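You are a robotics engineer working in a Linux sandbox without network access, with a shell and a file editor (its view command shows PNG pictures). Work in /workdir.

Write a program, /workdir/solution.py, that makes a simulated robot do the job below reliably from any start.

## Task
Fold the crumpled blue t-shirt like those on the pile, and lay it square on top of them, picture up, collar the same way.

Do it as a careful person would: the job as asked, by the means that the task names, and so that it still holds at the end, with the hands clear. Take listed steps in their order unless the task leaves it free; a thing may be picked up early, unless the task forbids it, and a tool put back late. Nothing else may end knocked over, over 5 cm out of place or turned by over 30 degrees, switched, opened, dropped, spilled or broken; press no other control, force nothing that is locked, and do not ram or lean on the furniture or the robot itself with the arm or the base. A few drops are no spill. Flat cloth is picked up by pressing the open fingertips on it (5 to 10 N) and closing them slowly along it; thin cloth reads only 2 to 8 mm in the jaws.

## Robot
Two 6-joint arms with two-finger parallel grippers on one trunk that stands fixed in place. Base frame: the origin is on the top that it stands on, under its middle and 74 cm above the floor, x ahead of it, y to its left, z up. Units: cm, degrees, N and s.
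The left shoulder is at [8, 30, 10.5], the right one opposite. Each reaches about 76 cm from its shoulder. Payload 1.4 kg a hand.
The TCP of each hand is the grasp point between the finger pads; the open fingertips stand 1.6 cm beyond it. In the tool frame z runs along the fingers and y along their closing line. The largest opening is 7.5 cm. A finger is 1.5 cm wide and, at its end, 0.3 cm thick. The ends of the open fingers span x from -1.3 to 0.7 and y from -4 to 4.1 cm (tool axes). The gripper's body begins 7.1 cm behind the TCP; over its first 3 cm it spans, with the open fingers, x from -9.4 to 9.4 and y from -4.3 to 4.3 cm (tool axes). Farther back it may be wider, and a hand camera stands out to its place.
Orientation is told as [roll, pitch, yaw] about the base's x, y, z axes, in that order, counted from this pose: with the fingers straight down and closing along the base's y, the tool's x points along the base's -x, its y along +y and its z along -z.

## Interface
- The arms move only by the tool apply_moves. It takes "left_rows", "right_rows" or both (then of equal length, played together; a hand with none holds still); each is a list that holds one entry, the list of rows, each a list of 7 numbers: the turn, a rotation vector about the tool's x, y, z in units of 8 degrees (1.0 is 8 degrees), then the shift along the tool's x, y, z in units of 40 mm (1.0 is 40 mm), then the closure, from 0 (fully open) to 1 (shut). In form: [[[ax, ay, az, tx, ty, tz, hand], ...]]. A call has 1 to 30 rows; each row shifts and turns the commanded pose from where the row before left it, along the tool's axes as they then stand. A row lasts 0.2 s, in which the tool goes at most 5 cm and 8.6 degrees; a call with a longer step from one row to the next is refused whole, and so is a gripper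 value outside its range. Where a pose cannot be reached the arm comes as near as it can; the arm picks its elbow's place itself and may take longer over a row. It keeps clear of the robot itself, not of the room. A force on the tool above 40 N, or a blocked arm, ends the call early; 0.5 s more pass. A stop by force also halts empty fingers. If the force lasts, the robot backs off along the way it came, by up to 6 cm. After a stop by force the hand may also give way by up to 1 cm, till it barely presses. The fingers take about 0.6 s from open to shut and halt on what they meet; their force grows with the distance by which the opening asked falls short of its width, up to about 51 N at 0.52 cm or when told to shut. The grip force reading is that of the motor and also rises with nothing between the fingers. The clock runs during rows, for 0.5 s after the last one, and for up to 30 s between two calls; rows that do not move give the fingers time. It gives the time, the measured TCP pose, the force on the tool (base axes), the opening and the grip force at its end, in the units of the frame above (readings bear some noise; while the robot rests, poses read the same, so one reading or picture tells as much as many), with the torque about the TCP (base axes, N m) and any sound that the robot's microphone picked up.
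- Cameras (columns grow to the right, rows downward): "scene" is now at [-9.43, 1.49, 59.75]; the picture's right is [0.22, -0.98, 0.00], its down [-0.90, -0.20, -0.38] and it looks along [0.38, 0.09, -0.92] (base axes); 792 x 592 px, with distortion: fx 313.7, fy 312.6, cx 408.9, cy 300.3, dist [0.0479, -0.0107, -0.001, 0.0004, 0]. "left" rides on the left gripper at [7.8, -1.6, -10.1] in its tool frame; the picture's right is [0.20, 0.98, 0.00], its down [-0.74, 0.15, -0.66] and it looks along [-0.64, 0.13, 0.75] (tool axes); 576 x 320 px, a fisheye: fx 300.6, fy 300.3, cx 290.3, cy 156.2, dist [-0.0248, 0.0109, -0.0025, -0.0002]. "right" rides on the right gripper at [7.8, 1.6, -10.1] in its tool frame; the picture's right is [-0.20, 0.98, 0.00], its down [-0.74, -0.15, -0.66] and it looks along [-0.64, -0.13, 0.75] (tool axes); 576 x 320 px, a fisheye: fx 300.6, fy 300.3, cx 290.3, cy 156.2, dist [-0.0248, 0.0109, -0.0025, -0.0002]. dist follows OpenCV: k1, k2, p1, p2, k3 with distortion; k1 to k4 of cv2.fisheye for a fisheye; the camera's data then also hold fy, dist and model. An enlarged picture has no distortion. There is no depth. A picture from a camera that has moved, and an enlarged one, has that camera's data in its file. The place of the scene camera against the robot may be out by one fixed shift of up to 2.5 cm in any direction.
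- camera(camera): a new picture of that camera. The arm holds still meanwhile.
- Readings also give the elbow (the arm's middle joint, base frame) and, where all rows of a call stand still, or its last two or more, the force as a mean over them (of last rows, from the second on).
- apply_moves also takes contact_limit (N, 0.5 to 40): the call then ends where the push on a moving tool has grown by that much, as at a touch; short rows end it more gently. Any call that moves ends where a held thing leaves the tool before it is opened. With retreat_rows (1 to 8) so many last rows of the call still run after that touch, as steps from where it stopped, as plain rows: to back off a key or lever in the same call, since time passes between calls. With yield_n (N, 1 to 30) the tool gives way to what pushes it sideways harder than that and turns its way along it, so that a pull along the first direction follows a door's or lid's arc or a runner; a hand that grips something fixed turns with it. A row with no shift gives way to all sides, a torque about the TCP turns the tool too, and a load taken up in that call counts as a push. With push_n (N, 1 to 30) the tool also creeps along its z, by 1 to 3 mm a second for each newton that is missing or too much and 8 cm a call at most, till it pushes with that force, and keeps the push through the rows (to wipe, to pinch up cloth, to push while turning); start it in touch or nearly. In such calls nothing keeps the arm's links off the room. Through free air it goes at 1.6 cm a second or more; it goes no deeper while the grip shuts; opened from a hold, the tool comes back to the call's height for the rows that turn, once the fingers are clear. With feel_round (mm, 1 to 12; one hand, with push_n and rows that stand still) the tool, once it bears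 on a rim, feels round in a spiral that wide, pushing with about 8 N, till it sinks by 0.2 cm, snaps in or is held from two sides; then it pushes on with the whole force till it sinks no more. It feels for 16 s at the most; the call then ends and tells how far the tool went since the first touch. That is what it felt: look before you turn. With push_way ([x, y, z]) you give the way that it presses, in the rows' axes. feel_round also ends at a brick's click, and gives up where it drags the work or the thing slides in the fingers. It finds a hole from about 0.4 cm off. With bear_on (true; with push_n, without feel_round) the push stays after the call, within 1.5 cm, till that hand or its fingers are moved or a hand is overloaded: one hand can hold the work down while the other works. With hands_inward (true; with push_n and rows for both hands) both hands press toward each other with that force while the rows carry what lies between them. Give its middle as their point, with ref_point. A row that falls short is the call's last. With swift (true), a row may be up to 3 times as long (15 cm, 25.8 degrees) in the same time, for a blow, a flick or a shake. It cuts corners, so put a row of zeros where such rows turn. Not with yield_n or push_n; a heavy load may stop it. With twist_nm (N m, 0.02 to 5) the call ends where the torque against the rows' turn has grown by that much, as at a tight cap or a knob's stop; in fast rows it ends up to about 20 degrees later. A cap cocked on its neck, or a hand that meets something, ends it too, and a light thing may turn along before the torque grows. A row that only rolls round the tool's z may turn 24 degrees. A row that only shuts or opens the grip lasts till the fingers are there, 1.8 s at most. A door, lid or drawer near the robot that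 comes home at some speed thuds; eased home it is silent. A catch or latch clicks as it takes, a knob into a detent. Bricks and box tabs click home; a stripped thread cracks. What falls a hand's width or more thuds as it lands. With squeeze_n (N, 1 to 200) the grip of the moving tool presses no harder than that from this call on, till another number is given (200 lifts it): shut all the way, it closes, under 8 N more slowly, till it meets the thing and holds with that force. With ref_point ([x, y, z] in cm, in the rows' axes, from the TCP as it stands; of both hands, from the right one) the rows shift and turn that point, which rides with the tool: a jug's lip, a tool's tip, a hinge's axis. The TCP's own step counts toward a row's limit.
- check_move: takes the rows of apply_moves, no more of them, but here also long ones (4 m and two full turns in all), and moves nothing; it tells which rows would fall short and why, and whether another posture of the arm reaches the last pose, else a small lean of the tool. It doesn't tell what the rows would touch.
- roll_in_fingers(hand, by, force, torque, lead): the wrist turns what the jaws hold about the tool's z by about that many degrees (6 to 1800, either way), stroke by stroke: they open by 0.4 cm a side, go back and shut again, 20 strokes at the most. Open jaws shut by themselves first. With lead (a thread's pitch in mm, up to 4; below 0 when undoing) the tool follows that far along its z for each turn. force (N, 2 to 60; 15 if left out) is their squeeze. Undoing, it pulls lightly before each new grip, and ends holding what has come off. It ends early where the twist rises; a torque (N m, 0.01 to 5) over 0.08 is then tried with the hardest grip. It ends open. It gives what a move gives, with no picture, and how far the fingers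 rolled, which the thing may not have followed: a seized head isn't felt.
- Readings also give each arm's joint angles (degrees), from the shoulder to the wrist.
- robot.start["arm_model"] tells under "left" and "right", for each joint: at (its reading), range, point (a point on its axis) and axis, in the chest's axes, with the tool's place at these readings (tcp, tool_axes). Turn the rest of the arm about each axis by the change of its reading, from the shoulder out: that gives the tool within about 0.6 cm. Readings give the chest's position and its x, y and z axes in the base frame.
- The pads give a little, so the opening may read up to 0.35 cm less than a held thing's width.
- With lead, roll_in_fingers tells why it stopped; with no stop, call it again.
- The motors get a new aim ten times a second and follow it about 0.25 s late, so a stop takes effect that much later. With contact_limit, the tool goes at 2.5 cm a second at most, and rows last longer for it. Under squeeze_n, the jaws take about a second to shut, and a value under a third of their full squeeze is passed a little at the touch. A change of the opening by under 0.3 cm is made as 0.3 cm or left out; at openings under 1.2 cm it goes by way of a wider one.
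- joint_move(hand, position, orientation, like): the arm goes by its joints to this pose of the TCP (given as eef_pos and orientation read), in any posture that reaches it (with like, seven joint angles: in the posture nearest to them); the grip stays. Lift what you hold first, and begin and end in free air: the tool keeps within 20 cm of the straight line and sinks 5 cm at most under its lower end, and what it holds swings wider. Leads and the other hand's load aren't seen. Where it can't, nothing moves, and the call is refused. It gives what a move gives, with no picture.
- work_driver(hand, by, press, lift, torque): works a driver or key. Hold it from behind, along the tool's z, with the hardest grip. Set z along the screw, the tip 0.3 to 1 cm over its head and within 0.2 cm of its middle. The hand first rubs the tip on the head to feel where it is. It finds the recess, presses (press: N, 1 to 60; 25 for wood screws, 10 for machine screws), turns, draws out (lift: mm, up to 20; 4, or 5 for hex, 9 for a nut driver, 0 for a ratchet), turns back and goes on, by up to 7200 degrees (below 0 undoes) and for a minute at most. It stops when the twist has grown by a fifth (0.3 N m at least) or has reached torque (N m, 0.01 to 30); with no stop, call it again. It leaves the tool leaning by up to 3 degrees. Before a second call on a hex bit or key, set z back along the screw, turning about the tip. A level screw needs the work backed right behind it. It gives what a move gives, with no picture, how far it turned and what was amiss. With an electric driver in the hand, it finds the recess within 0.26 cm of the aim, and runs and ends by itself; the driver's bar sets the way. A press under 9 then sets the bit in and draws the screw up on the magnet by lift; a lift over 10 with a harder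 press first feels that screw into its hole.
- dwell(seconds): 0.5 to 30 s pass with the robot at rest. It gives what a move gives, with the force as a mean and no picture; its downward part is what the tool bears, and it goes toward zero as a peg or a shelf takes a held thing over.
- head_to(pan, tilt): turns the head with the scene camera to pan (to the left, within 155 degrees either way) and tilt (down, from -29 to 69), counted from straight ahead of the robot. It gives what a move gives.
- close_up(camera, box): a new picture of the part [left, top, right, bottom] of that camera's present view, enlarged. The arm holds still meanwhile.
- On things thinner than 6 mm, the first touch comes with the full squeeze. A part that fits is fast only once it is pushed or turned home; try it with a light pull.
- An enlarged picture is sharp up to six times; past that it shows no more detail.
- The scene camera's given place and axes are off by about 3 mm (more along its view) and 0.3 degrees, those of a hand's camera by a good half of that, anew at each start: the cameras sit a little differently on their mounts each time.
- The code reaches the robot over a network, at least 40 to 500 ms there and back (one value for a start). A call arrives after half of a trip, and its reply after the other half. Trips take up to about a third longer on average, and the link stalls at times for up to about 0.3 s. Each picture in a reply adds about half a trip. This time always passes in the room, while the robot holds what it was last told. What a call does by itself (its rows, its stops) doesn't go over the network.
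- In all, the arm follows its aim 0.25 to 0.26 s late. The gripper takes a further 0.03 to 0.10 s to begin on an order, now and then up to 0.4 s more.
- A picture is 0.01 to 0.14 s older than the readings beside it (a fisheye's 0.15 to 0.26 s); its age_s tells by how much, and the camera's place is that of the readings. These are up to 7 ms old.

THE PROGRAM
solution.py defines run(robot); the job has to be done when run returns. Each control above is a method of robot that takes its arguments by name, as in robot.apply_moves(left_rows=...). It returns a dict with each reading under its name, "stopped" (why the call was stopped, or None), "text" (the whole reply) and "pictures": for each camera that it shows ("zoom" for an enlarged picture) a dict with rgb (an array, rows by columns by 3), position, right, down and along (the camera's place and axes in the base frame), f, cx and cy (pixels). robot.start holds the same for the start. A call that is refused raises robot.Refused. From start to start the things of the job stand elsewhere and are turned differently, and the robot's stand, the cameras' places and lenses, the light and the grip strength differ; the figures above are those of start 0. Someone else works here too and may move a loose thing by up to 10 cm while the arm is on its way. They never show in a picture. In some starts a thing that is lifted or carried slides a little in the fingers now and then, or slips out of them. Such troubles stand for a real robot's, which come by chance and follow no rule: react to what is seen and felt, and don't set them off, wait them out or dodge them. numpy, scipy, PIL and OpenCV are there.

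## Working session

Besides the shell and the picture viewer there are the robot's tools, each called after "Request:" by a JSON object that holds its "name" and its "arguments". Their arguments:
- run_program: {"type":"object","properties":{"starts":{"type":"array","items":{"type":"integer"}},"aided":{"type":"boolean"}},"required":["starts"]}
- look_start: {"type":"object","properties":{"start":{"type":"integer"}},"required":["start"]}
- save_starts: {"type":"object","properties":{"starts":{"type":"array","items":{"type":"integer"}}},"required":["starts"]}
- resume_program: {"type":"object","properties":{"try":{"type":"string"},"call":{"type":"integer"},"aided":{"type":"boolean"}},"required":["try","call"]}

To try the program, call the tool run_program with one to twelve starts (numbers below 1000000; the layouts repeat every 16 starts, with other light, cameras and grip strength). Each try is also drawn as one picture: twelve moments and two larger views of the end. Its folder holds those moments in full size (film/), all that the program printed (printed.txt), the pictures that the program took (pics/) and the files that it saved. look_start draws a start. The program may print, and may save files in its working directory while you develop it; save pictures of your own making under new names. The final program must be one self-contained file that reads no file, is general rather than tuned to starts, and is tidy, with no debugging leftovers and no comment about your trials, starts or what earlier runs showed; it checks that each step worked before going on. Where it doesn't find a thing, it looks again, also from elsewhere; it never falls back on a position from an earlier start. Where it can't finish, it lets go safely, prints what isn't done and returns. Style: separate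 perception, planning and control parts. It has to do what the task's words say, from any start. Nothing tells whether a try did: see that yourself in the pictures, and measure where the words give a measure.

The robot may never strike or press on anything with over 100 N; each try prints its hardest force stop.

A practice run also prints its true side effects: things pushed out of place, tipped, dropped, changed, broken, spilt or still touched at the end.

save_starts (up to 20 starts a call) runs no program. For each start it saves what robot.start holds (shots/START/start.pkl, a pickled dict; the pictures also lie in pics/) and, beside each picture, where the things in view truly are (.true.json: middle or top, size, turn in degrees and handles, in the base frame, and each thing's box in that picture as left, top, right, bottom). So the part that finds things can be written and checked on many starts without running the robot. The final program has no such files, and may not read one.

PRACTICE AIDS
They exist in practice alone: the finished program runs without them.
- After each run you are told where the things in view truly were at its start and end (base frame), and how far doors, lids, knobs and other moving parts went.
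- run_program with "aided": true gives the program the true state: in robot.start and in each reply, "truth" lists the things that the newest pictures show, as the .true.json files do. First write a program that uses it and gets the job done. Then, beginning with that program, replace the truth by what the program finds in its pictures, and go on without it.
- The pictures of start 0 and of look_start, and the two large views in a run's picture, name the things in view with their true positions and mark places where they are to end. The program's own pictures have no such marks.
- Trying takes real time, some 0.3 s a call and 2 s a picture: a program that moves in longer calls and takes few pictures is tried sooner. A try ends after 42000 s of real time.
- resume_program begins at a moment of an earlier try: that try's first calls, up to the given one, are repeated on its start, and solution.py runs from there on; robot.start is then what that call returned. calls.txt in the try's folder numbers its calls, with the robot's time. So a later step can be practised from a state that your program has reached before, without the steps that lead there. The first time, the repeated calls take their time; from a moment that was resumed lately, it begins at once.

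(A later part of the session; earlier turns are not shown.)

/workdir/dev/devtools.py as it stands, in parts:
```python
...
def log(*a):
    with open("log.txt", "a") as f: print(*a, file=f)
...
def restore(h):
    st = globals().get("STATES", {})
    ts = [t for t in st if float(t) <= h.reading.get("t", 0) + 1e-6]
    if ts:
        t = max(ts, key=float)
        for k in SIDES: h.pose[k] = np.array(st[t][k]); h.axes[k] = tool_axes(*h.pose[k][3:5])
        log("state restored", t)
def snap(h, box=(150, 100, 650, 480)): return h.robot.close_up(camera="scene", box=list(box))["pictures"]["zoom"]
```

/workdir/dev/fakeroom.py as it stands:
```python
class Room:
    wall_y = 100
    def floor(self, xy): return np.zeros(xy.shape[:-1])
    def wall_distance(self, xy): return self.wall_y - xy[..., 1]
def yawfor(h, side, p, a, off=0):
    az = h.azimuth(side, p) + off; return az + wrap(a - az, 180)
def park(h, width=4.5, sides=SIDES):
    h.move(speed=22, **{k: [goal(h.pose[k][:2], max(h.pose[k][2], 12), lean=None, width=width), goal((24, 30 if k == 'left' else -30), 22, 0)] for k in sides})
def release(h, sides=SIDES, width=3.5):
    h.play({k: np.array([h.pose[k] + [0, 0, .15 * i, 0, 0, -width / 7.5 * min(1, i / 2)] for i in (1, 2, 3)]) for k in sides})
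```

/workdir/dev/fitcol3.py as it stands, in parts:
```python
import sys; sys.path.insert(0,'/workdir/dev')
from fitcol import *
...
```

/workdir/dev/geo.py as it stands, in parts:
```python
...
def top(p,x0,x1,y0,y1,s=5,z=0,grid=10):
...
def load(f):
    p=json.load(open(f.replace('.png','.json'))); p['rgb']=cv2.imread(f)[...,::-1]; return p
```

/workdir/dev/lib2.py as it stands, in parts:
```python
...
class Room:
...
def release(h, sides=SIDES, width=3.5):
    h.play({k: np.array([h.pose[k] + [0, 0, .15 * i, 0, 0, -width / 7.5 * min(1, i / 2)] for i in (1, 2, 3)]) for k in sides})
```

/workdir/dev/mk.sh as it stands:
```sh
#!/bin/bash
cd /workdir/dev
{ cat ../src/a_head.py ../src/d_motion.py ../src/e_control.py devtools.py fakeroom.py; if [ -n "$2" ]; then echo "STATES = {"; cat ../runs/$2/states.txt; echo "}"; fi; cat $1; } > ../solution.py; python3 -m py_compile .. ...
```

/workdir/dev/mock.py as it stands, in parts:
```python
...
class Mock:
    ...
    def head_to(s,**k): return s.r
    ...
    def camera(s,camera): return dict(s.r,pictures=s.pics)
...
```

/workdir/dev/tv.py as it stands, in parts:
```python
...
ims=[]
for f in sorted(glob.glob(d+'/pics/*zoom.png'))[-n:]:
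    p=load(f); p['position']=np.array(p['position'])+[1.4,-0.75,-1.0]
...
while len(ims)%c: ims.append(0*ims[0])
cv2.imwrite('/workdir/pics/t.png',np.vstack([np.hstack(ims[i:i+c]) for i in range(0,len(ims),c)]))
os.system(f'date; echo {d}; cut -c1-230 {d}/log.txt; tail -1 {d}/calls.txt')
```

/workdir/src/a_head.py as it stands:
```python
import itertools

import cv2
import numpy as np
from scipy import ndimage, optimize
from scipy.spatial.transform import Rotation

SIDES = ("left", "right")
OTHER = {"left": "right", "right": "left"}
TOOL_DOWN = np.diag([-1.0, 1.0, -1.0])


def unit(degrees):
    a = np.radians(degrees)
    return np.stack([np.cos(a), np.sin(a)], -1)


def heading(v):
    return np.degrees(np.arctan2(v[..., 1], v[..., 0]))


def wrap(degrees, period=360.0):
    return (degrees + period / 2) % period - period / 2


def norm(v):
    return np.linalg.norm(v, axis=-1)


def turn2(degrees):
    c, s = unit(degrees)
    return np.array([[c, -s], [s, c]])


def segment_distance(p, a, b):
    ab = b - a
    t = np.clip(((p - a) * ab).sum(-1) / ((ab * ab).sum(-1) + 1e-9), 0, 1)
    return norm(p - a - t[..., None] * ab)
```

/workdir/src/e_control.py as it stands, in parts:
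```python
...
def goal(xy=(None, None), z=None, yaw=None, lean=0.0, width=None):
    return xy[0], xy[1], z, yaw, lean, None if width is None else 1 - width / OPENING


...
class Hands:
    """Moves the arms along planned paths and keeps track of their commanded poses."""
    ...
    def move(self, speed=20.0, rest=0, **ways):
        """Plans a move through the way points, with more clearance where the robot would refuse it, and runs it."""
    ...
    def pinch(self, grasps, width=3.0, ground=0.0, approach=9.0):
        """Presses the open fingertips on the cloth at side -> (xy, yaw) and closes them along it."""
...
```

View /workdir/start0/pics/000_scene.png

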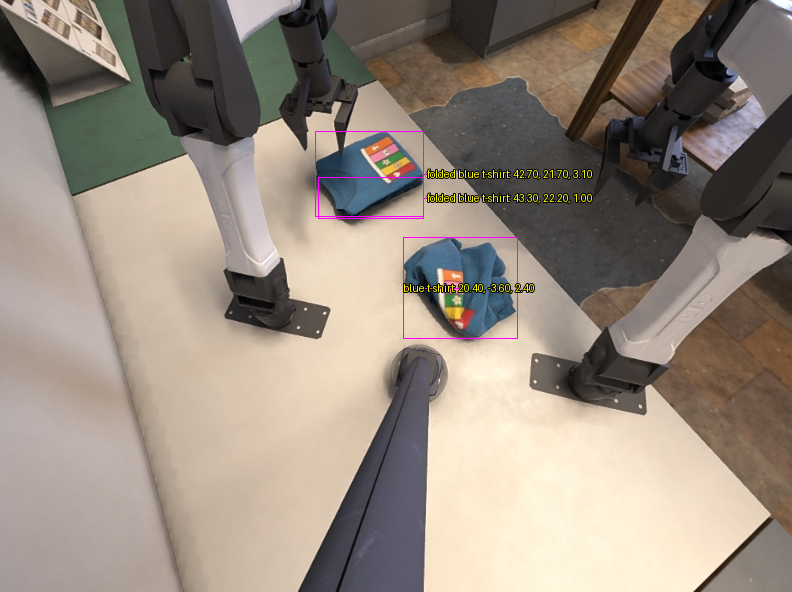

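```bash
cd /workdir; for i in 3 4 5 6 7 8 9 10 11 12 13 14 15; do echo "--- e$i"; cat dev/e$i.py; done; cat shots/0/pics/*scene.true.json | head -c 3000; ls runs/023_start8 runs/023_start8/*/
```

```text
--- e3
def snap(b): b.r.close_up(camera="scene", box=[150,100,650,480])
def yawfor(side,p,a):
    az=azim(side,p); return az+wrap(a-az,180)
def run(robot):
    b = Bot(robot); b.show("start")
    robot.head_to(pan=0,tilt=58)
    s=shirt(b); S=np.array(s['own_corners'][3][:2]); c=np.array(s['centre'][:2])
    d=(S-c)/np.linalg.norm(S-c); a=np.degrees(np.arctan2(d[1],d[0]))
    p=S+rot([0,0,1],a+72.2)[:2,:2]@[-3.2,-1.0]
    b.route("park",speed=22,left=[(25,45,16,40,0)],right=[(p[0],p[1],12,yawfor('right',p,a+12),.5)])
    b.pinch({'right':(p[0],p[1],yawfor('right',p,a+12))})
    b.route("lift",right=[(p[0],p[1],15),(24,8,40,60),(24,18,51,60)],speed=18,hold=3)
    robot.camera(camera='scene')
    b.route("lay",right=[(24,18,45,60),(22,-16,8,60),(22,-20,3.5,60)],speed=18)
    snap(b)
    s=shirt(b); far=b.last['right_eef_pos'][0]
    wide=b.r.start['head pan, tilt'][0]
    k=2 if (wide<-25 or wide>10) else int(np.argmax([q[1] for q in s['own_corners'][:2]]))
    Q=np.array(s['own_corners'][k][:2]); log('target',k,Q)
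    d=b.p['right'][:2]-Q; d/=np.linalg.norm(d); q=Q+2.5*d
    b.pinch({'left':(q[0],q[1],yawfor('left',q,90))},high=12)
    snap(b)
    y=20
    b.route("raise",left=[(q[0],q[1],10,None),(35,y-2,42,0),(45,y,42,0)],right=[(22,-18,10,None),(35,-y+2,42,0),(45,-y,42,0)],speed=18,hold=2)
    robot.camera(camera='scene')
    b.route("lay",left=[(48,y,30,0),(26,y,6,0),(18,y,3,0)],right=[(48,-y,30,0),(26,-y,6,0),(18,-y,3,0)],speed=15)
    b.route("open",left=[(18,y+.3,3,0,.4),(20,y+6,14,0,.4),(22,45,16,30)],right=[(18,-y-.3,3,0,.4),(20,-y-6,14,0,.4),(22,-45,16,-30)],speed=20)
    snap(b)
    robot.dwell(seconds=5); b.show('dwell')
--- e4
STATES={"44.6":{'left':[18,20,3,0,0,1],'right':[18,-20,3,0,0,1]}}
def run(robot):
    h = Hands(robot,Room()); restore(h)
    release(h,['right'])
    q=np.array((48.0,12.3))
    log(h.pinch({'right':(q,h.azimuth('right',q))},width=3))
    h.move(left=[goal((19,20),12),goal((22,22),35,-10),goal((22,18),50,-30)],right=[goal((45,10),12),goal((38,-5),35,10),goal((22,-16),46,-20)],speed=18,rest=3)
    robot.head_to(pan=0,tilt=45); robot.camera(camera='scene'); robot.head_to(pan=0,tilt=58)
    h.move(left=[goal((14,18),48,-40),goal((14,18),36,-40),goal((36,18),14,-30),goal((45,18),4,-30)],right=[goal((14,-16),44,20),goal((14,-16),31,20),goal((30,-15),11,0),goal((36,-13),3,-20)],speed=15)
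    snap(h)
    release(h); park(h)
    snap(h)
--- e5
def run(robot):
    h = Hands(robot,Room()); restore(h)
    h.move(left=[goal((22,17),47,-20),goal((18,17),36,-20),goal((36,18),14,-30),goal((44,18),4,-30)],right=[goal((22,-17),44,20),goal((18,-17),32,20),goal((30,-16),11,0),goal((35,-13),3,-20)],speed=15)
    snap(h)
    release(h); park(h)
    snap(h)
--- e6
def run(robot):
    h = Hands(robot,Room()); restore(h)
    for k in SIDES: h.pose[k][5] = 1
    log(h.pose)
    def both(pts, **kw): h.move(left=[goal((x,y+2),z,-10) for x,y,z in pts], right=[goal((x,-y+2),z,10) for x,y,z in pts], **kw)
    both([(24,20,25),(32,20,40)], speed=20, rest=3)
    both([(31,20,36),(15,19,18),(14,17,10),(17,15,4)], speed=15)
    release(h); park(h); snap(h)
--- e7
def run(robot):
    h = Hands(robot,Room()); restore(h)
    log(h.pinch({'left':(np.array([29.0,17.3]),3.),'right':(np.array([30.3,-6.0]),3.)}))
    def both(pts, **kw):
        L=[];R=[]
        for x,y,z,a in pts:
            R.append(goal((x,y),z,a-90+ (20 if a<60 else 0))); L.append(goal(np.array([x,y])+23*unit(a),z,a-90+(20 if a<60 else 0)))
        h.move(left=L,right=R,**kw)
    both([(27,-6,20,93),(26,-4,46,85)], speed=18, rest=2); snap(h)
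    both([(20,13,46,25)], speed=14, rest=4); snap(h)
    both([(20,13,41,20),(23,-8,19,15),(26,-27,4,13)], speed=15); snap(h)
--- e8
def run(robot):
    h = Hands(robot,Room()); restore(h)
    def both(pts, **kw):
        L=[];R=[]
        for x,y,z,a in pts:
            R.append(goal((x,y),z,a-90+ (20 if a<60 else 0))); L.append(goal(np.array([x,y])+24*unit(a),z,a-90+(20 if a<60 else 0)))
        h.move(left=L,right=R,**kw)
    both([(20,13,46,25)], speed=14, rest=4); snap(h)
    both([(20,13,42,20),(23,-8,19,15),(26,-27,4,13)], speed=15); snap(h)
--- e9
def run(robot):
    h = Hands(robot,Room()); restore(h)
    release(h, ['left'])
    log(h.pinch({'left':(np.array([20.9,11.2]),-80.)}))
    ax = unit(86); ac = unit(-4); c0 = np.array([13.0, 2.5])
    def both(pts, **kw):
        h.move(left=[goal(c0+s*ac+20.0*ax,z,-80) for s,z in pts], right=[goal(c0+s*ac-20.0*ax,z,-40 if z>20 else -40) for s,z in pts], **kw)
    h.move(left=[goal((24,14),16,-80)], right=[goal((27,-25),16,-20)], speed=15)
    def both(pts, **kw):
        h.move(left=[goal(c0+s*ac+20.0*ax,z,-50) for s,z in pts], right=[goal(c0+s*ac-20.0*ax,z,10) for s,z in pts], **kw)
    both([(12,35)], speed=15, rest=3); snap(h)
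    both([(9,33),(12.5,26),(19,19.5)], speed=10, rest=1); snap(h)
    both([(10,10.5),(0,2.5)], speed=10); snap(h)
    release(h); park(h); snap(h)
--- e10
def run(robot):
    h = Hands(robot,Room())
    for k in SIDES: h.pose[k][5] = 1
    log(h.pose)
    ax = unit(86); ac = unit(-4); c0 = np.array([13.0, 2.5])
    h.play({'left':np.array([[19.3,21.5,5.5,-50,0,1],[19.5,21.3,5.5,-57,0,1]])})
    def both(pts, **kw):
        h.move(left=[goal(c0+s*ac+19.5*ax,z,-110) for s,z in pts], right=[goal(c0+s*ac-20.0*ax,z,-10) for s,z in pts], **kw)
    both([(4.5,5.5)], speed=10)
    both([(1.5,2.5)], speed=10)
    release(h); park(h); snap(h)
--- e11
import json
def run(robot):
    h = Hands(robot,Room())
    h.move(left=[goal((40,36),20,10)], right=[goal((40,-30),20,0)])
    rng=np.random.default_rng(1)
    def rows_of(side, path):
        p, old = h.pose[side][:3], h.axes[side]; rows=[]
        for q in path:
            ax = tool_axes(q[3], q[4])
            rows.append([float(v) for v in (*Rotation.from_matrix(old.T@ax).as_rotvec(degrees=True)/8, *(old.T@(np.array(q[:3])-p)/4), 1)])
            p, old = np.array(q[:3]), ax
        return [rows]
    def check(paths):
        try: return robot.check_move(**{k+'_rows':rows_of(k,p) for k,p in paths.items()})['text']
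        except robot.Refused as e: return 'REFUSED '+str(e)
    def balls(k,P): return h.models[k].solve(P[...,:3],tool_axes(P[...,3],P[...,4]))
    def rand(k,xy,z):
        az=h.azimuth(k,xy); return np.array([*xy,z,az+rng.uniform(-110,110),rng.uniform(-25,90)])
    out=[]
    def tr(k,P): return h.models[k].trouble(P[...,:3],tool_axes(P[...,3],P[...,4]),Room())
    for kind,count in (('mast',260),('base',140),('other',330)):
        n=0
        while n<count:
            z=rng.choice([2,2,5,10,15,20,25,30,38,45])
            if kind=='mast': q=rand('right',np.array([rng.uniform(-4,10),rng.uniform(-10,10)]),z); d=unit(rng.uniform(-70,30))
            elif kind=='base': d=unit(rng.uniform(-20,70)); q=rand('right',h.models['right'].base+9*d,z)
            else:
                L=rand('left',np.array([rng.uniform(14,55),rng.uniform(-15,35)]),z)
                if tr('left',L)>0: continue
                d=unit(rng.uniform(-190,0)); q=rand('right',L[:2]+3*d,z)
            P=np.array([q+np.r_[d*s,0,0,0] for s in np.arange(27)[::-1]*0.8])
            m,b=balls('right',P)
            if tr('right',P[0])>0 or m[:18].min()<3: continue
            P=P[:int(np.argmax(np.r_[m,0]<2))]
            pre=np.array([[(P[0,0]+40)/2+3,(P[0,1]-30)/2-3,max(z,18),P[0,3]/2,max(P[0,4],25)],P[0]+[2,-2,0,0,0]])
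            paths={'right':np.vstack([pre,P])}
            if kind=='other':
                g=arms_gap(b[:len(P)],balls('left',L)[1])
                if g[0]<8 or g.min()>0 or tr('right',P).max()>0: continue
                paths['right']=np.vstack([[40,-30,20,0,20],pre,P])
                paths['left']=np.vstack([(L+h.pose['left'][:5])/2+[0,0,3,0,10]]+[L]*(len(P)+2))
            elif tr('right',P).max()<2: continue
            out.append((kind,{k:v.tolist() for k,v in paths.items()},check(paths))); n+=1
    json.dump(out,open('survey.json','w'))
    print(len(out)); print(out[5][2]); print(out[-1][2])
--- e12
def run(robot):
    h = Hands(robot,Room()); restore(h)
    log(h.pinch({'right':(np.array([14.3,0.6]),-19.,10.),'left':(np.array([29.2,0.0]),8.,-18.)},width=3.5,ground=0.3))
    c=np.array([53.3,32.3]); U=unit(46); V=unit(136); half=7.6
    def both(pts,**kw):
        h.move(left=[goal(np.array(p)+half*unit(a),z,a,-10) for p,z,a in pts], right=[goal(np.array(p)-half*unit(a),z,a,30) for p,z,a in pts],**kw)
    both([((22,0.3),14,0),((27,2),27,10)],speed=12,rest=2); snap(h)
    both([((38,16),30,40),(c+13*V,30,46)],speed=15,rest=4); snap(h)
    both([(c+12.5*V,27,46),(c-6*V,9.5,46),(c-10.5*V,6.8,46)],speed=10); snap(h)
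--- e13
def run(robot):
    h = Hands(robot,Room()); restore(h)
    release(h,width=2.5)
    h.move(**{k:[goal(h.pose[k][:2]+2*unit(-44),14,lean=None)] for k in SIDES})
    h.move(left=[goal((30,42),25,30)],right=[goal((24,-30),22,0)])
    robot.head_to(pan=25,tilt=45); snap(h,(300,170,540,350)); 
--- e14
def run(robot):
    h = Hands(robot,Room()); restore(h)
    if robot.start['t'] < 123:
        g={'right':(np.array([16.0,0.4]),-24.,14.),'left':(np.array([28.2,0.0]),16.,-22.)}; half=6.3; w=4.0
    else:
        g={'right':(np.array([13.6,0.4]),86.,0.),'left':(np.array([29.6,0.0]),-94.,0.)}; half=7.6; w=4.5
    log(h.pinch(g,width=w,ground=0.1))
    def both(pts,**kw):
        h.move(left=[goal(np.array(p)+half*unit(a),z,g['left'][1]+a,g['left'][2]) for p,z,a in pts], right=[goal(np.array(p)-half*unit(a),z,g['right'][1]+a,g['right'][2]) for p,z,a in pts],**kw)
    both([((23,0.3),14,0),((30,6),25,20)],speed=12,rest=2); robot.camera(camera='left'); robot.camera(camera='right')
    c=np.array([30,10]); V=unit(110)
    both([(c+8*V,24,20)],speed=12,rest=2)
    both([(c+7*V,22,20),(c-10*V,5,20),(c-15*V,2.8,20)],speed=10)
    release(h,width=2.5); park(h); snap(h)
--- e15
def run(robot):
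    h = Hands(robot,Room()); restore(h)
    g={'right':(np.array([15.2,0.2]),-19.,10.),'left':(np.array([28.9,-0.6]),10.,-18.)}; half=7.1
    log(h.pinch(g,width=6.5,ground=0.1))
    def both(pts,**kw):
        h.move(left=[goal(np.array(p)+half*unit(a),z,g['left'][1]+a,g['left'][2]) for p,z,a in pts], right=[goal(np.array(p)-half*unit(a),z,g['right'][1]+a,g['right'][2]) for p,z,a in pts],**kw)
    both([((22.5,2),10,0),((23,5),16.5,0)],speed=12); robot.camera(camera='right')
    both([((23,-7),16.5,0),((23,-19),3,0)],speed=12)
    release(h,width=3); park(h); snap(h)
{"time_s": 0.0, "things": [{"name": "blue t-shirt", "centre": [20.4, -3.6, 2.4], "corners": [[22.0, 8.1, 0.2], [9.4, -8.8, 2.7], [16.7, -16.0, 1.2], [30.7, -0.5, 1.2]], "top_z": 6.8, "own_corners": [[18.2, -5.6, 0.1], [20.7, -5.6, 0.1], [23.6, 0.8, 0.1], [22.9, -11.4, 0.7]], "lies_open": 0.23, "neck": [17.5, 1.7, 1.0], "box": [403, 237, 517, 338]}, {"name": "folded blue t-shirt", "centre": [42.7, 21.7, 3.1], "size": [18.9, 22.9, 2.1], "yaw": 46.0, "tilt": 0, "foot_top_z": [2.1, 4.2], "box": [315, 131, 423, 216]}, {"name": "folded blue t-shirt", "centre": [43.3, 22.2, 1.0], "size": [18.9, 22.9, 2.1], "yaw": 44.0, "tilt": 0, "foot_top_z": [-0.2, 2.2], "box": [318, 177, 423, 218]}]}runs/023_start8:
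calls.txt
film
film.png
log.txt
pics
printed.txt
solution.py
states.txt

runs/023_start8/film/:
00_123s.png
01_123s.png
02_129s.png
03_129s.png
04_129s.png
05_136s.png
06_136s.png
07_148s.png
08_148s.png
09_148s.png
10_149s.png
11_149s.png

runs/023_start8/pics/:
069_zoom.json
069_zoom.png
076_right.json
076_right.png
084_zoom.json
084_zoom.png
```

```bash
cd /workdir; cat > /tmp/v.py <<'E'
import sys,glob,os; sys.path.insert(0,'/workdir/dev')
from geo import *
ims=[]
for d in sorted(glob.glob('/workdir/runs/005_*')):
    fs=sorted(glob.glob(d+'/pics/*zoom.png'))
    for f in (fs[0],fs[-1]):
        p=load(f); im=top(p,0,64,-36,36,s=5.5); cv2.putText(im,d[-8:],(5,im.shape[0]-6),0,.5,(0,255,255),1); ims.append(im)
cv2.imwrite('/workdir/pics/t.png',np.vstack([np.hstack(ims[i:i+4]) for i in range(0,len(ims),4)]))
E
python3 /tmp/v.py
```

```text
(no output)
```

View /workdir/pics/t.png

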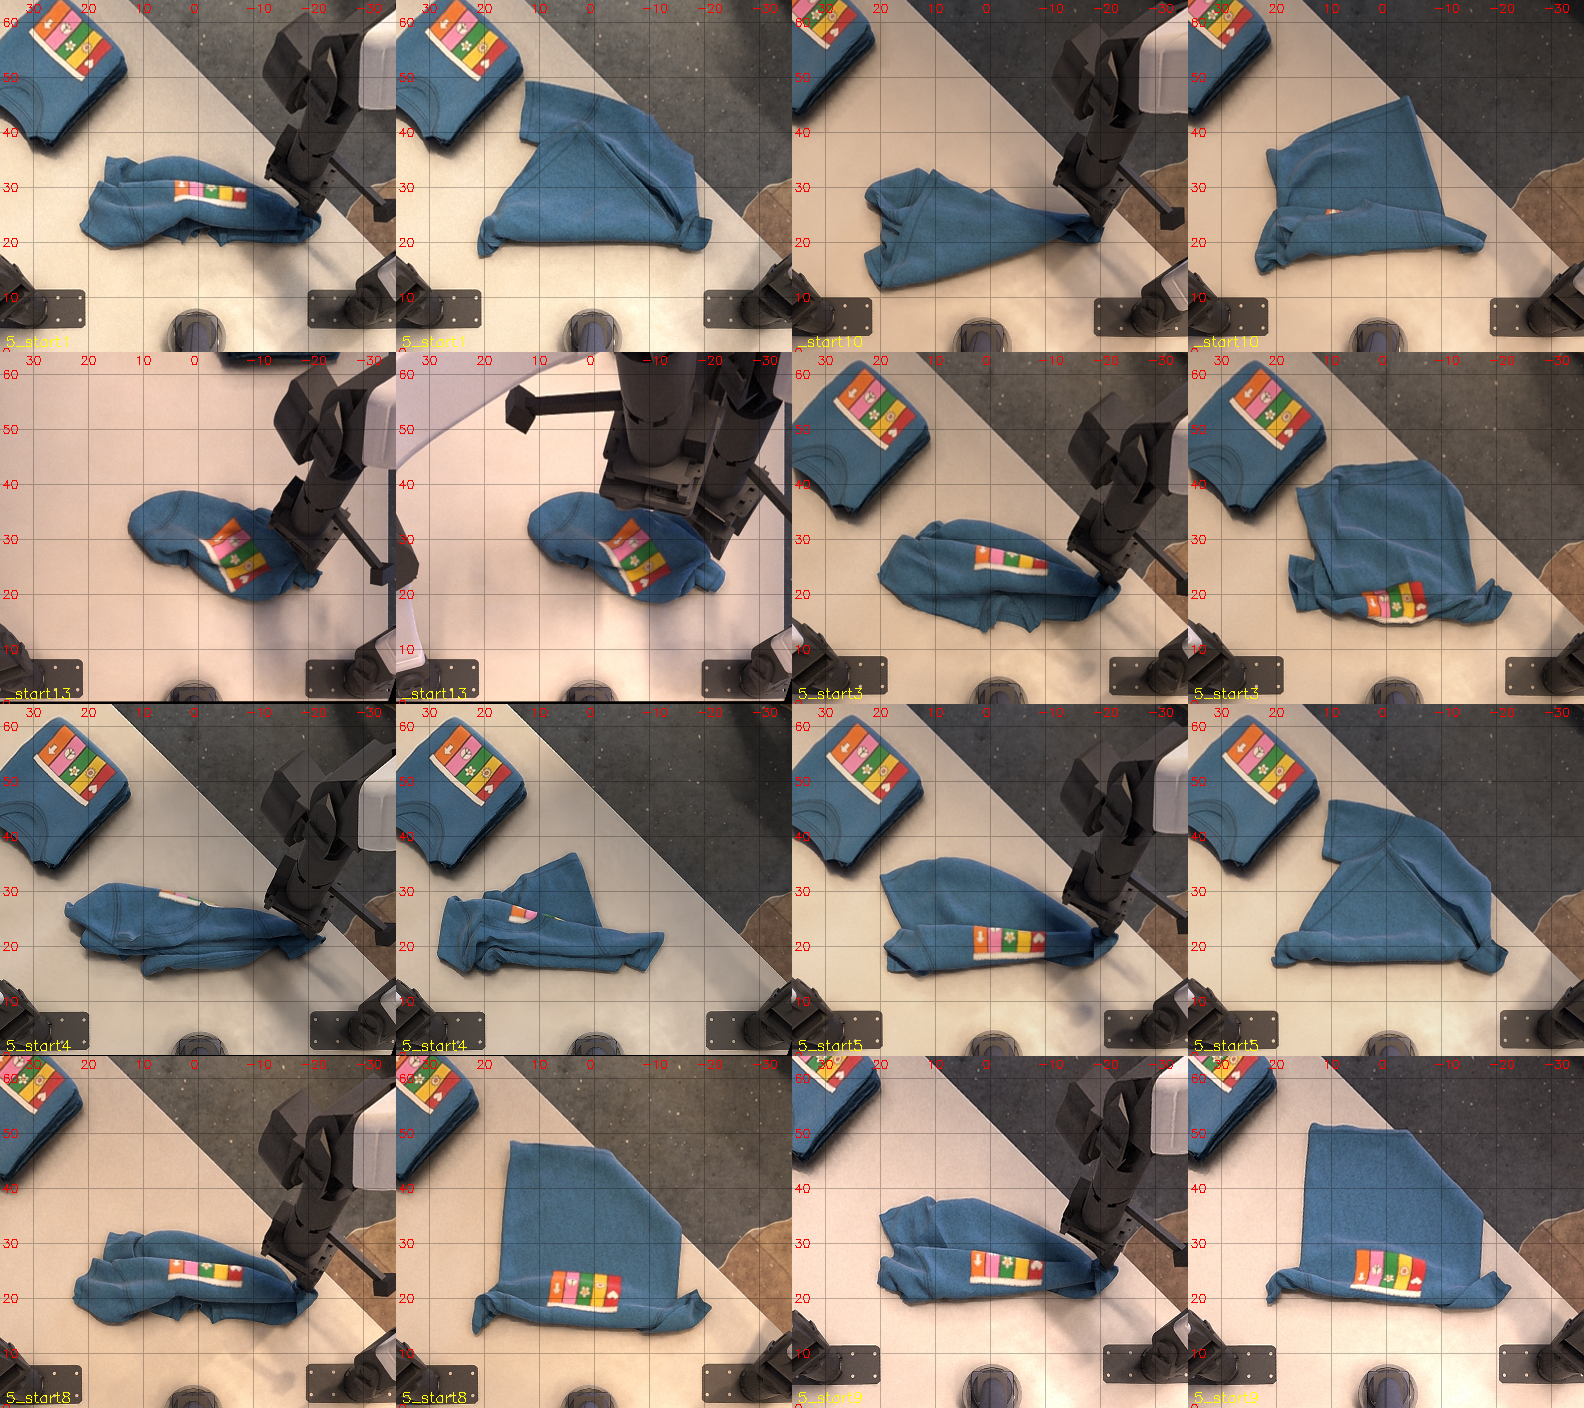

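```bash
cd /workdir; ls runs/016_start8/pics runs/019_start8/pics runs/020_start8/pics | grep png; cat dev/mont.py; python3 - <<'E'
import cv2,glob
print(cv2.imread(sorted(glob.glob('/workdir/runs/016_start8/pics/*zoom.png'))[-1]).shape)
E
python3 dev/mont.py 2 800 $(ls runs/016_start8/pics/*zoom.png | tail -1) $(ls runs/019_start8/pics/*zoom.png | tail -3 | head -2) $(ls runs/020_start8/pics/*zoom.png | tail -1)
```

```text
067_zoom.png
069_zoom.png
076_zoom.png
080_zoom.png
084_zoom.png
085_zoom.png
094_zoom.png
import sys,cv2,numpy as np,glob
def mont(files,cols=3,w=520,out='/workdir/pics/t.png'):
    ims=[]
    for f in files:
        im=cv2.imread(f) if isinstance(f,str) else f
        h=int(im.shape[0]*w/im.shape[1]); im=cv2.resize(im,(w,h),interpolation=cv2.INTER_AREA)
        if isinstance(f,str): cv2.putText(im,'/'.join(f.split('/')[-3:]).replace('/pics','').replace('.png',''),(3,14),0,.45,(0,255,255),1)
        ims.append(im)
    rows=[]
    for i in range(0,len(ims),cols):
        r=ims[i:i+cols]; h=max(x.shape[0] for x in r)
        r=[cv2.copyMakeBorder(x,0,h-x.shape[0],0,0,0) for x in r]+[np.zeros((h,w,3),np.uint8)]*(cols-len(r))
        rows.append(np.hstack(r))
    cv2.imwrite(out,np.vstack(rows))
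if __name__=='__main__':
    mont(sys.argv[3:],int(sys.argv[1]),int(sys.argv[2]))
(588, 792, 3)
```

View /workdir/pics/t.png

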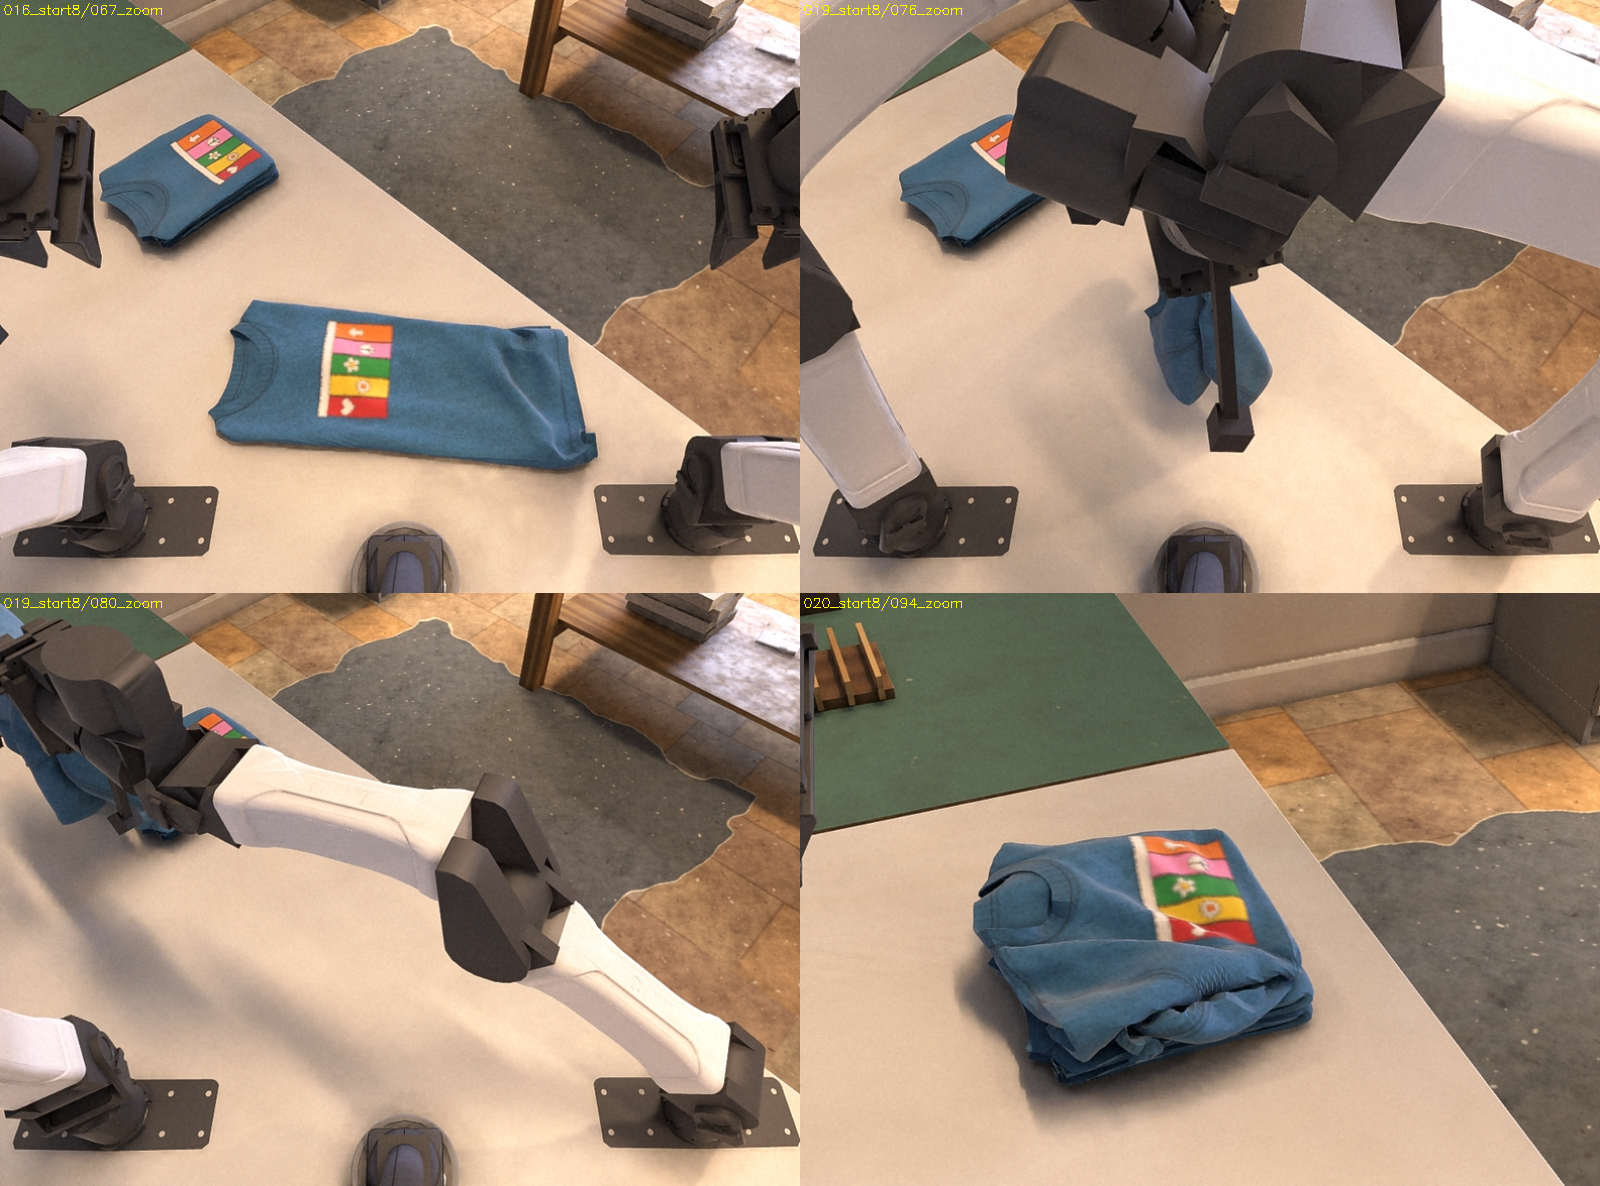

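```bash
cd /workdir; cat > dev/e16.py <<'E'
def run(robot):
    h = Hands(robot,Room()); restore(h)
    log(h.pinch({'right':(np.array([15.0,-0.8]),-14.,10.),'left':(np.array([29.2,-1.6]),4.,-18.)},width=7.3,ground=-0.1))
    c=np.array([53.3,32.3]); U=unit(46); V=unit(136); half=7.3
    def both(pts,**kw):
        h.move(left=[goal(np.array(p)+half*unit(a),z,a+4,-14) for p,z,a in pts], right=[goal(np.array(p)-half*unit(a),z,a-10,25) for p,z,a in pts],**kw)
    both([((22.1,-1.2),14,-3),((25,1),24,5)],speed=12); robot.camera(camera='right'); robot.camera(camera='left')
    both([((36,18),28,40),(c+12*V,28,46)],speed=18,rest=2); robot.camera(camera='right'); robot.camera(camera='left')
    both([(c+11.5*V,25,46),(c-5*V,10,46),(c-9.0*V,7.0,46)],speed=10)
    release(h,width=2.5)
    h.move(**{k:[goal(h.pose[k][:2]+2*unit(-44),14,lean=None)] for k in SIDES})
    h.move(left=[goal((30,42),25,30)],right=[goal((24,-30),22,0)])
    robot.head_to(pan=25,tilt=45); snap(h,(300,170,540,350))
E
dev/mk.sh e16.py 016_start8
```

```text
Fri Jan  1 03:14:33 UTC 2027
```

Request:
{"name": "resume_program", "arguments": {"try": "016_start8", "call": 43, "aided": true}}

```text
start 8: the program crashed; ended at 141 s after 11 calls; force stops 0; side effects: shirt is still touched; picture: runs/024_start8/film.png
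truly, at the start (base frame, cm): blue t-shirt middle [32.6, 6.7, 2.4], its own corners (two of the hem, then the upper outer ends) [[31.2, 4.1, 0.1], [33.6, 4.9, 0.1], [34.2, 11.9, 0.1], [37.5, 0.1, 0.7]], the middle of its top edge [28.2, 10.8, 1.0], 23% lying open; folded blue t-shirt middle [53.3, 32.3, 3.1], turned 46.0 degrees; folded blue t-shirt middle [54.0, 32.8, 1.0], turned 44.0 degrees
truly, at the end (base frame, cm): blue t-shirt middle [24.4, 0.1, 13.9], its own corners (two of the hem, then the upper outer ends) [[13.0, -1.4, 5.7], [29.1, -3.9, 5.0], [27.8, -3.1, 3.9], [29.5, 0.5, 11.7]], the middle of its top edge [24.8, 4.7, 2.3], 13% lying open; folded blue t-shirt middle [53.3, 32.3, 3.1], turned 46.0 degrees; folded blue t-shirt middle [54.0, 32.8, 1.0], turned 44.0 degrees
Traceback (most recent call last):
  File "solution.py", line 393, in run
    both([((36,18),28,40),(c+12*V,28,46)],speed=18,rest=2); robot.camera(camera='right'); robot.camera(camera='left')
    ~~~~^^^^^^^^^^^^^^^^^^^^^^^^^^^^^^^^^^^^^^^^^^^^^^^^^^
  File "solution.py", line 391, in both
    h.move(left=[goal(np.array(p)+half*unit(a),z,a+4,-14) for p,z,a in pts], right=[goal(np.array(p)-half*unit(a),z,a-10,25) for p,z,a in pts],**kw)
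    ~~~~~~^^^^^^^^^^^^^^^^^^^^^^^^^^^^^^^^^^^^^^^^^^^^^^^^^^^^^^^^^^^^^^^^^^^^^^^^^^^^^^^^^^^^^^^^^^^^^^^^^^^^^^^^^^^^^^^^^^^^^^^^^^^^^^^^^^^^^^^^^^
  File "solution.py", line 307, in move
    self.play({side: np.vstack([path] + [path[-1:]] * rest) for side, path in paths.items()})
    ~~~~~~~~~^^^^^^^^^^^^^^^^^^^^^^^^^^^^^^^^^^^^^^^^^^^^^^^^^^^^^^^^^^^^^^^^^^^^^^^^^^^^^^^^
  File "solution.py", line 287, in play
    raise Interrupted(self.reading["stopped"] or "out of reach")
<run_path>.Interrupted: out of reach
```

```bash
cd /workdir; cut -c1-400 runs/024_start8/log.txt; python3 dev/mont.py 2 700 runs/024_start8/pics/*_right.png runs/024_start8/pics/*_left.png $(ls runs/024_start8/film/*.png | tail -4)
```

```text
state restored 122.8
[run>pinch>move] t=128.7 w=9 | l [28.9 -0.5  3.2] e[-0.3  1.1 -0.5] y4 l-18 F-0.5 w7.21 | r [14.3 -1.6  3.1] e[-0.7 -0.8 -0.6] y40 l46 F-0.4 w7.32 
      H[[14.8,-21.2,0.2],[27.0,-18.0,0.1]] S[[28.4,14.8,0.1],[26.6,9.7,0.8]] N[23.2,21.2,0.2] open 0.5 top 3.5
[_run_code>run>pinch] t=131.7 w=38 | l [28.8  0.   2.4] e[-1.1  1.9  2. ] y4 l-18 F9.4 w0.57 | r [15.5 -0.5  2.2] e[1.  0.7 2. ] y40 l46 F8.2 w0.62 
      H[[15.1,-17.9,0.3],[27.2,-16.5,0.1]] S[[29.1,12.9,0.1],[27.1,7.6,0.8]] N[25.0,19.0,0.2] open 0.44 top 4.4
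{'right': np.True_, 'left': np.True_}
   audit gap 2.7 trouble {'left': 1.3, 'right': 0.0}
[run>both>move] t=136.3 w=89 | l [31.1  1.8 22.2] e[-1.2  0.1 -1.8] y69 l-32 F-2.7 w0.43 | r [18.2  0.1 22.9] e[ 0.4 -0.2 -1.1] y13 l37 F-2.0 w0.59 
      H[[12.8,-1.6,5.3],[29.3,-4.1,4.8]] S[[28.1,-3.2,3.7],[29.8,0.5,11.5]] N[25.2,3.9,1.7] open 0.13 top 24.5
   audit gap 1.1 trouble {'left': 9.6, 'right': 0.0}
   CHECK left hand would fall short: row 2, 3, 4, 5, 6, 7, 8, 9, 10, 11, 12, 13, 14, 15, 16, 17, 18, 19, 20 (row 2: joint 4 at its end (1 is at the shoulder); short by 0.4 cm and 7.0 degrees; another posture of the arm reaches the last pose)
right hand would fall short: row 19, 20 (row 19: the arm would meet the other arm; short by 0.8 cm and 0.0 degrees; no clear posture reaches the last pose from here; it does with the tool turned by [24.0, -17.0, 0.0] degrees about the base axes)
   audit gap 0.7 trouble {'left': 9.6, 'right': 0.0}
   CHECK left hand would fall short: row 2, 3, 4, 5, 6, 7, 8, 9, 10, 11, 12, 13, 14, 15, 16 (row 2: joint 4 at its end (1 is at the shoulder); short by 0.4 cm and 7.0 degrees; another posture of the arm reaches the last pose)
   audit gap 0.9 trouble {'left': 9.6, 'right': 0.0}
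   CHECK left hand would fall short: row 2, 3, 4, 5, 6, 7, 8, 9, 10, 11, 12, 13, 14, 15, 16, 17, 18, 19, 20 (row 2: joint 4 at its end (1 is at the shoulder); short by 0.4 cm and 7.0 degrees; another posture of the arm reaches the last pose)
[run>both>move] t=140.4 w=129 | l [31.1  1.8 22.4] e[-18.  -42.3  -5.6] y-16 l52 F-1.2 w0.43 | r [18.2  0.2 23.4] e[-20.7 -33.5  -4.6] y48 l93 F2.5 w0.59 
      H[[13.0,-1.0,5.7],[29.2,-3.8,5.0]] S[[27.9,-2.9,3.9],[29.5,0.5,11.7]] N[24.8,4.8,2.3] open 0.14 top 25.0
   TEXT ['left hand out of reach, approached as far as the arm can: row 2 (row 2: joint 4 at its end (1 is at the shoulder); short by 0.2 cm and 5.0 degrees)']
```

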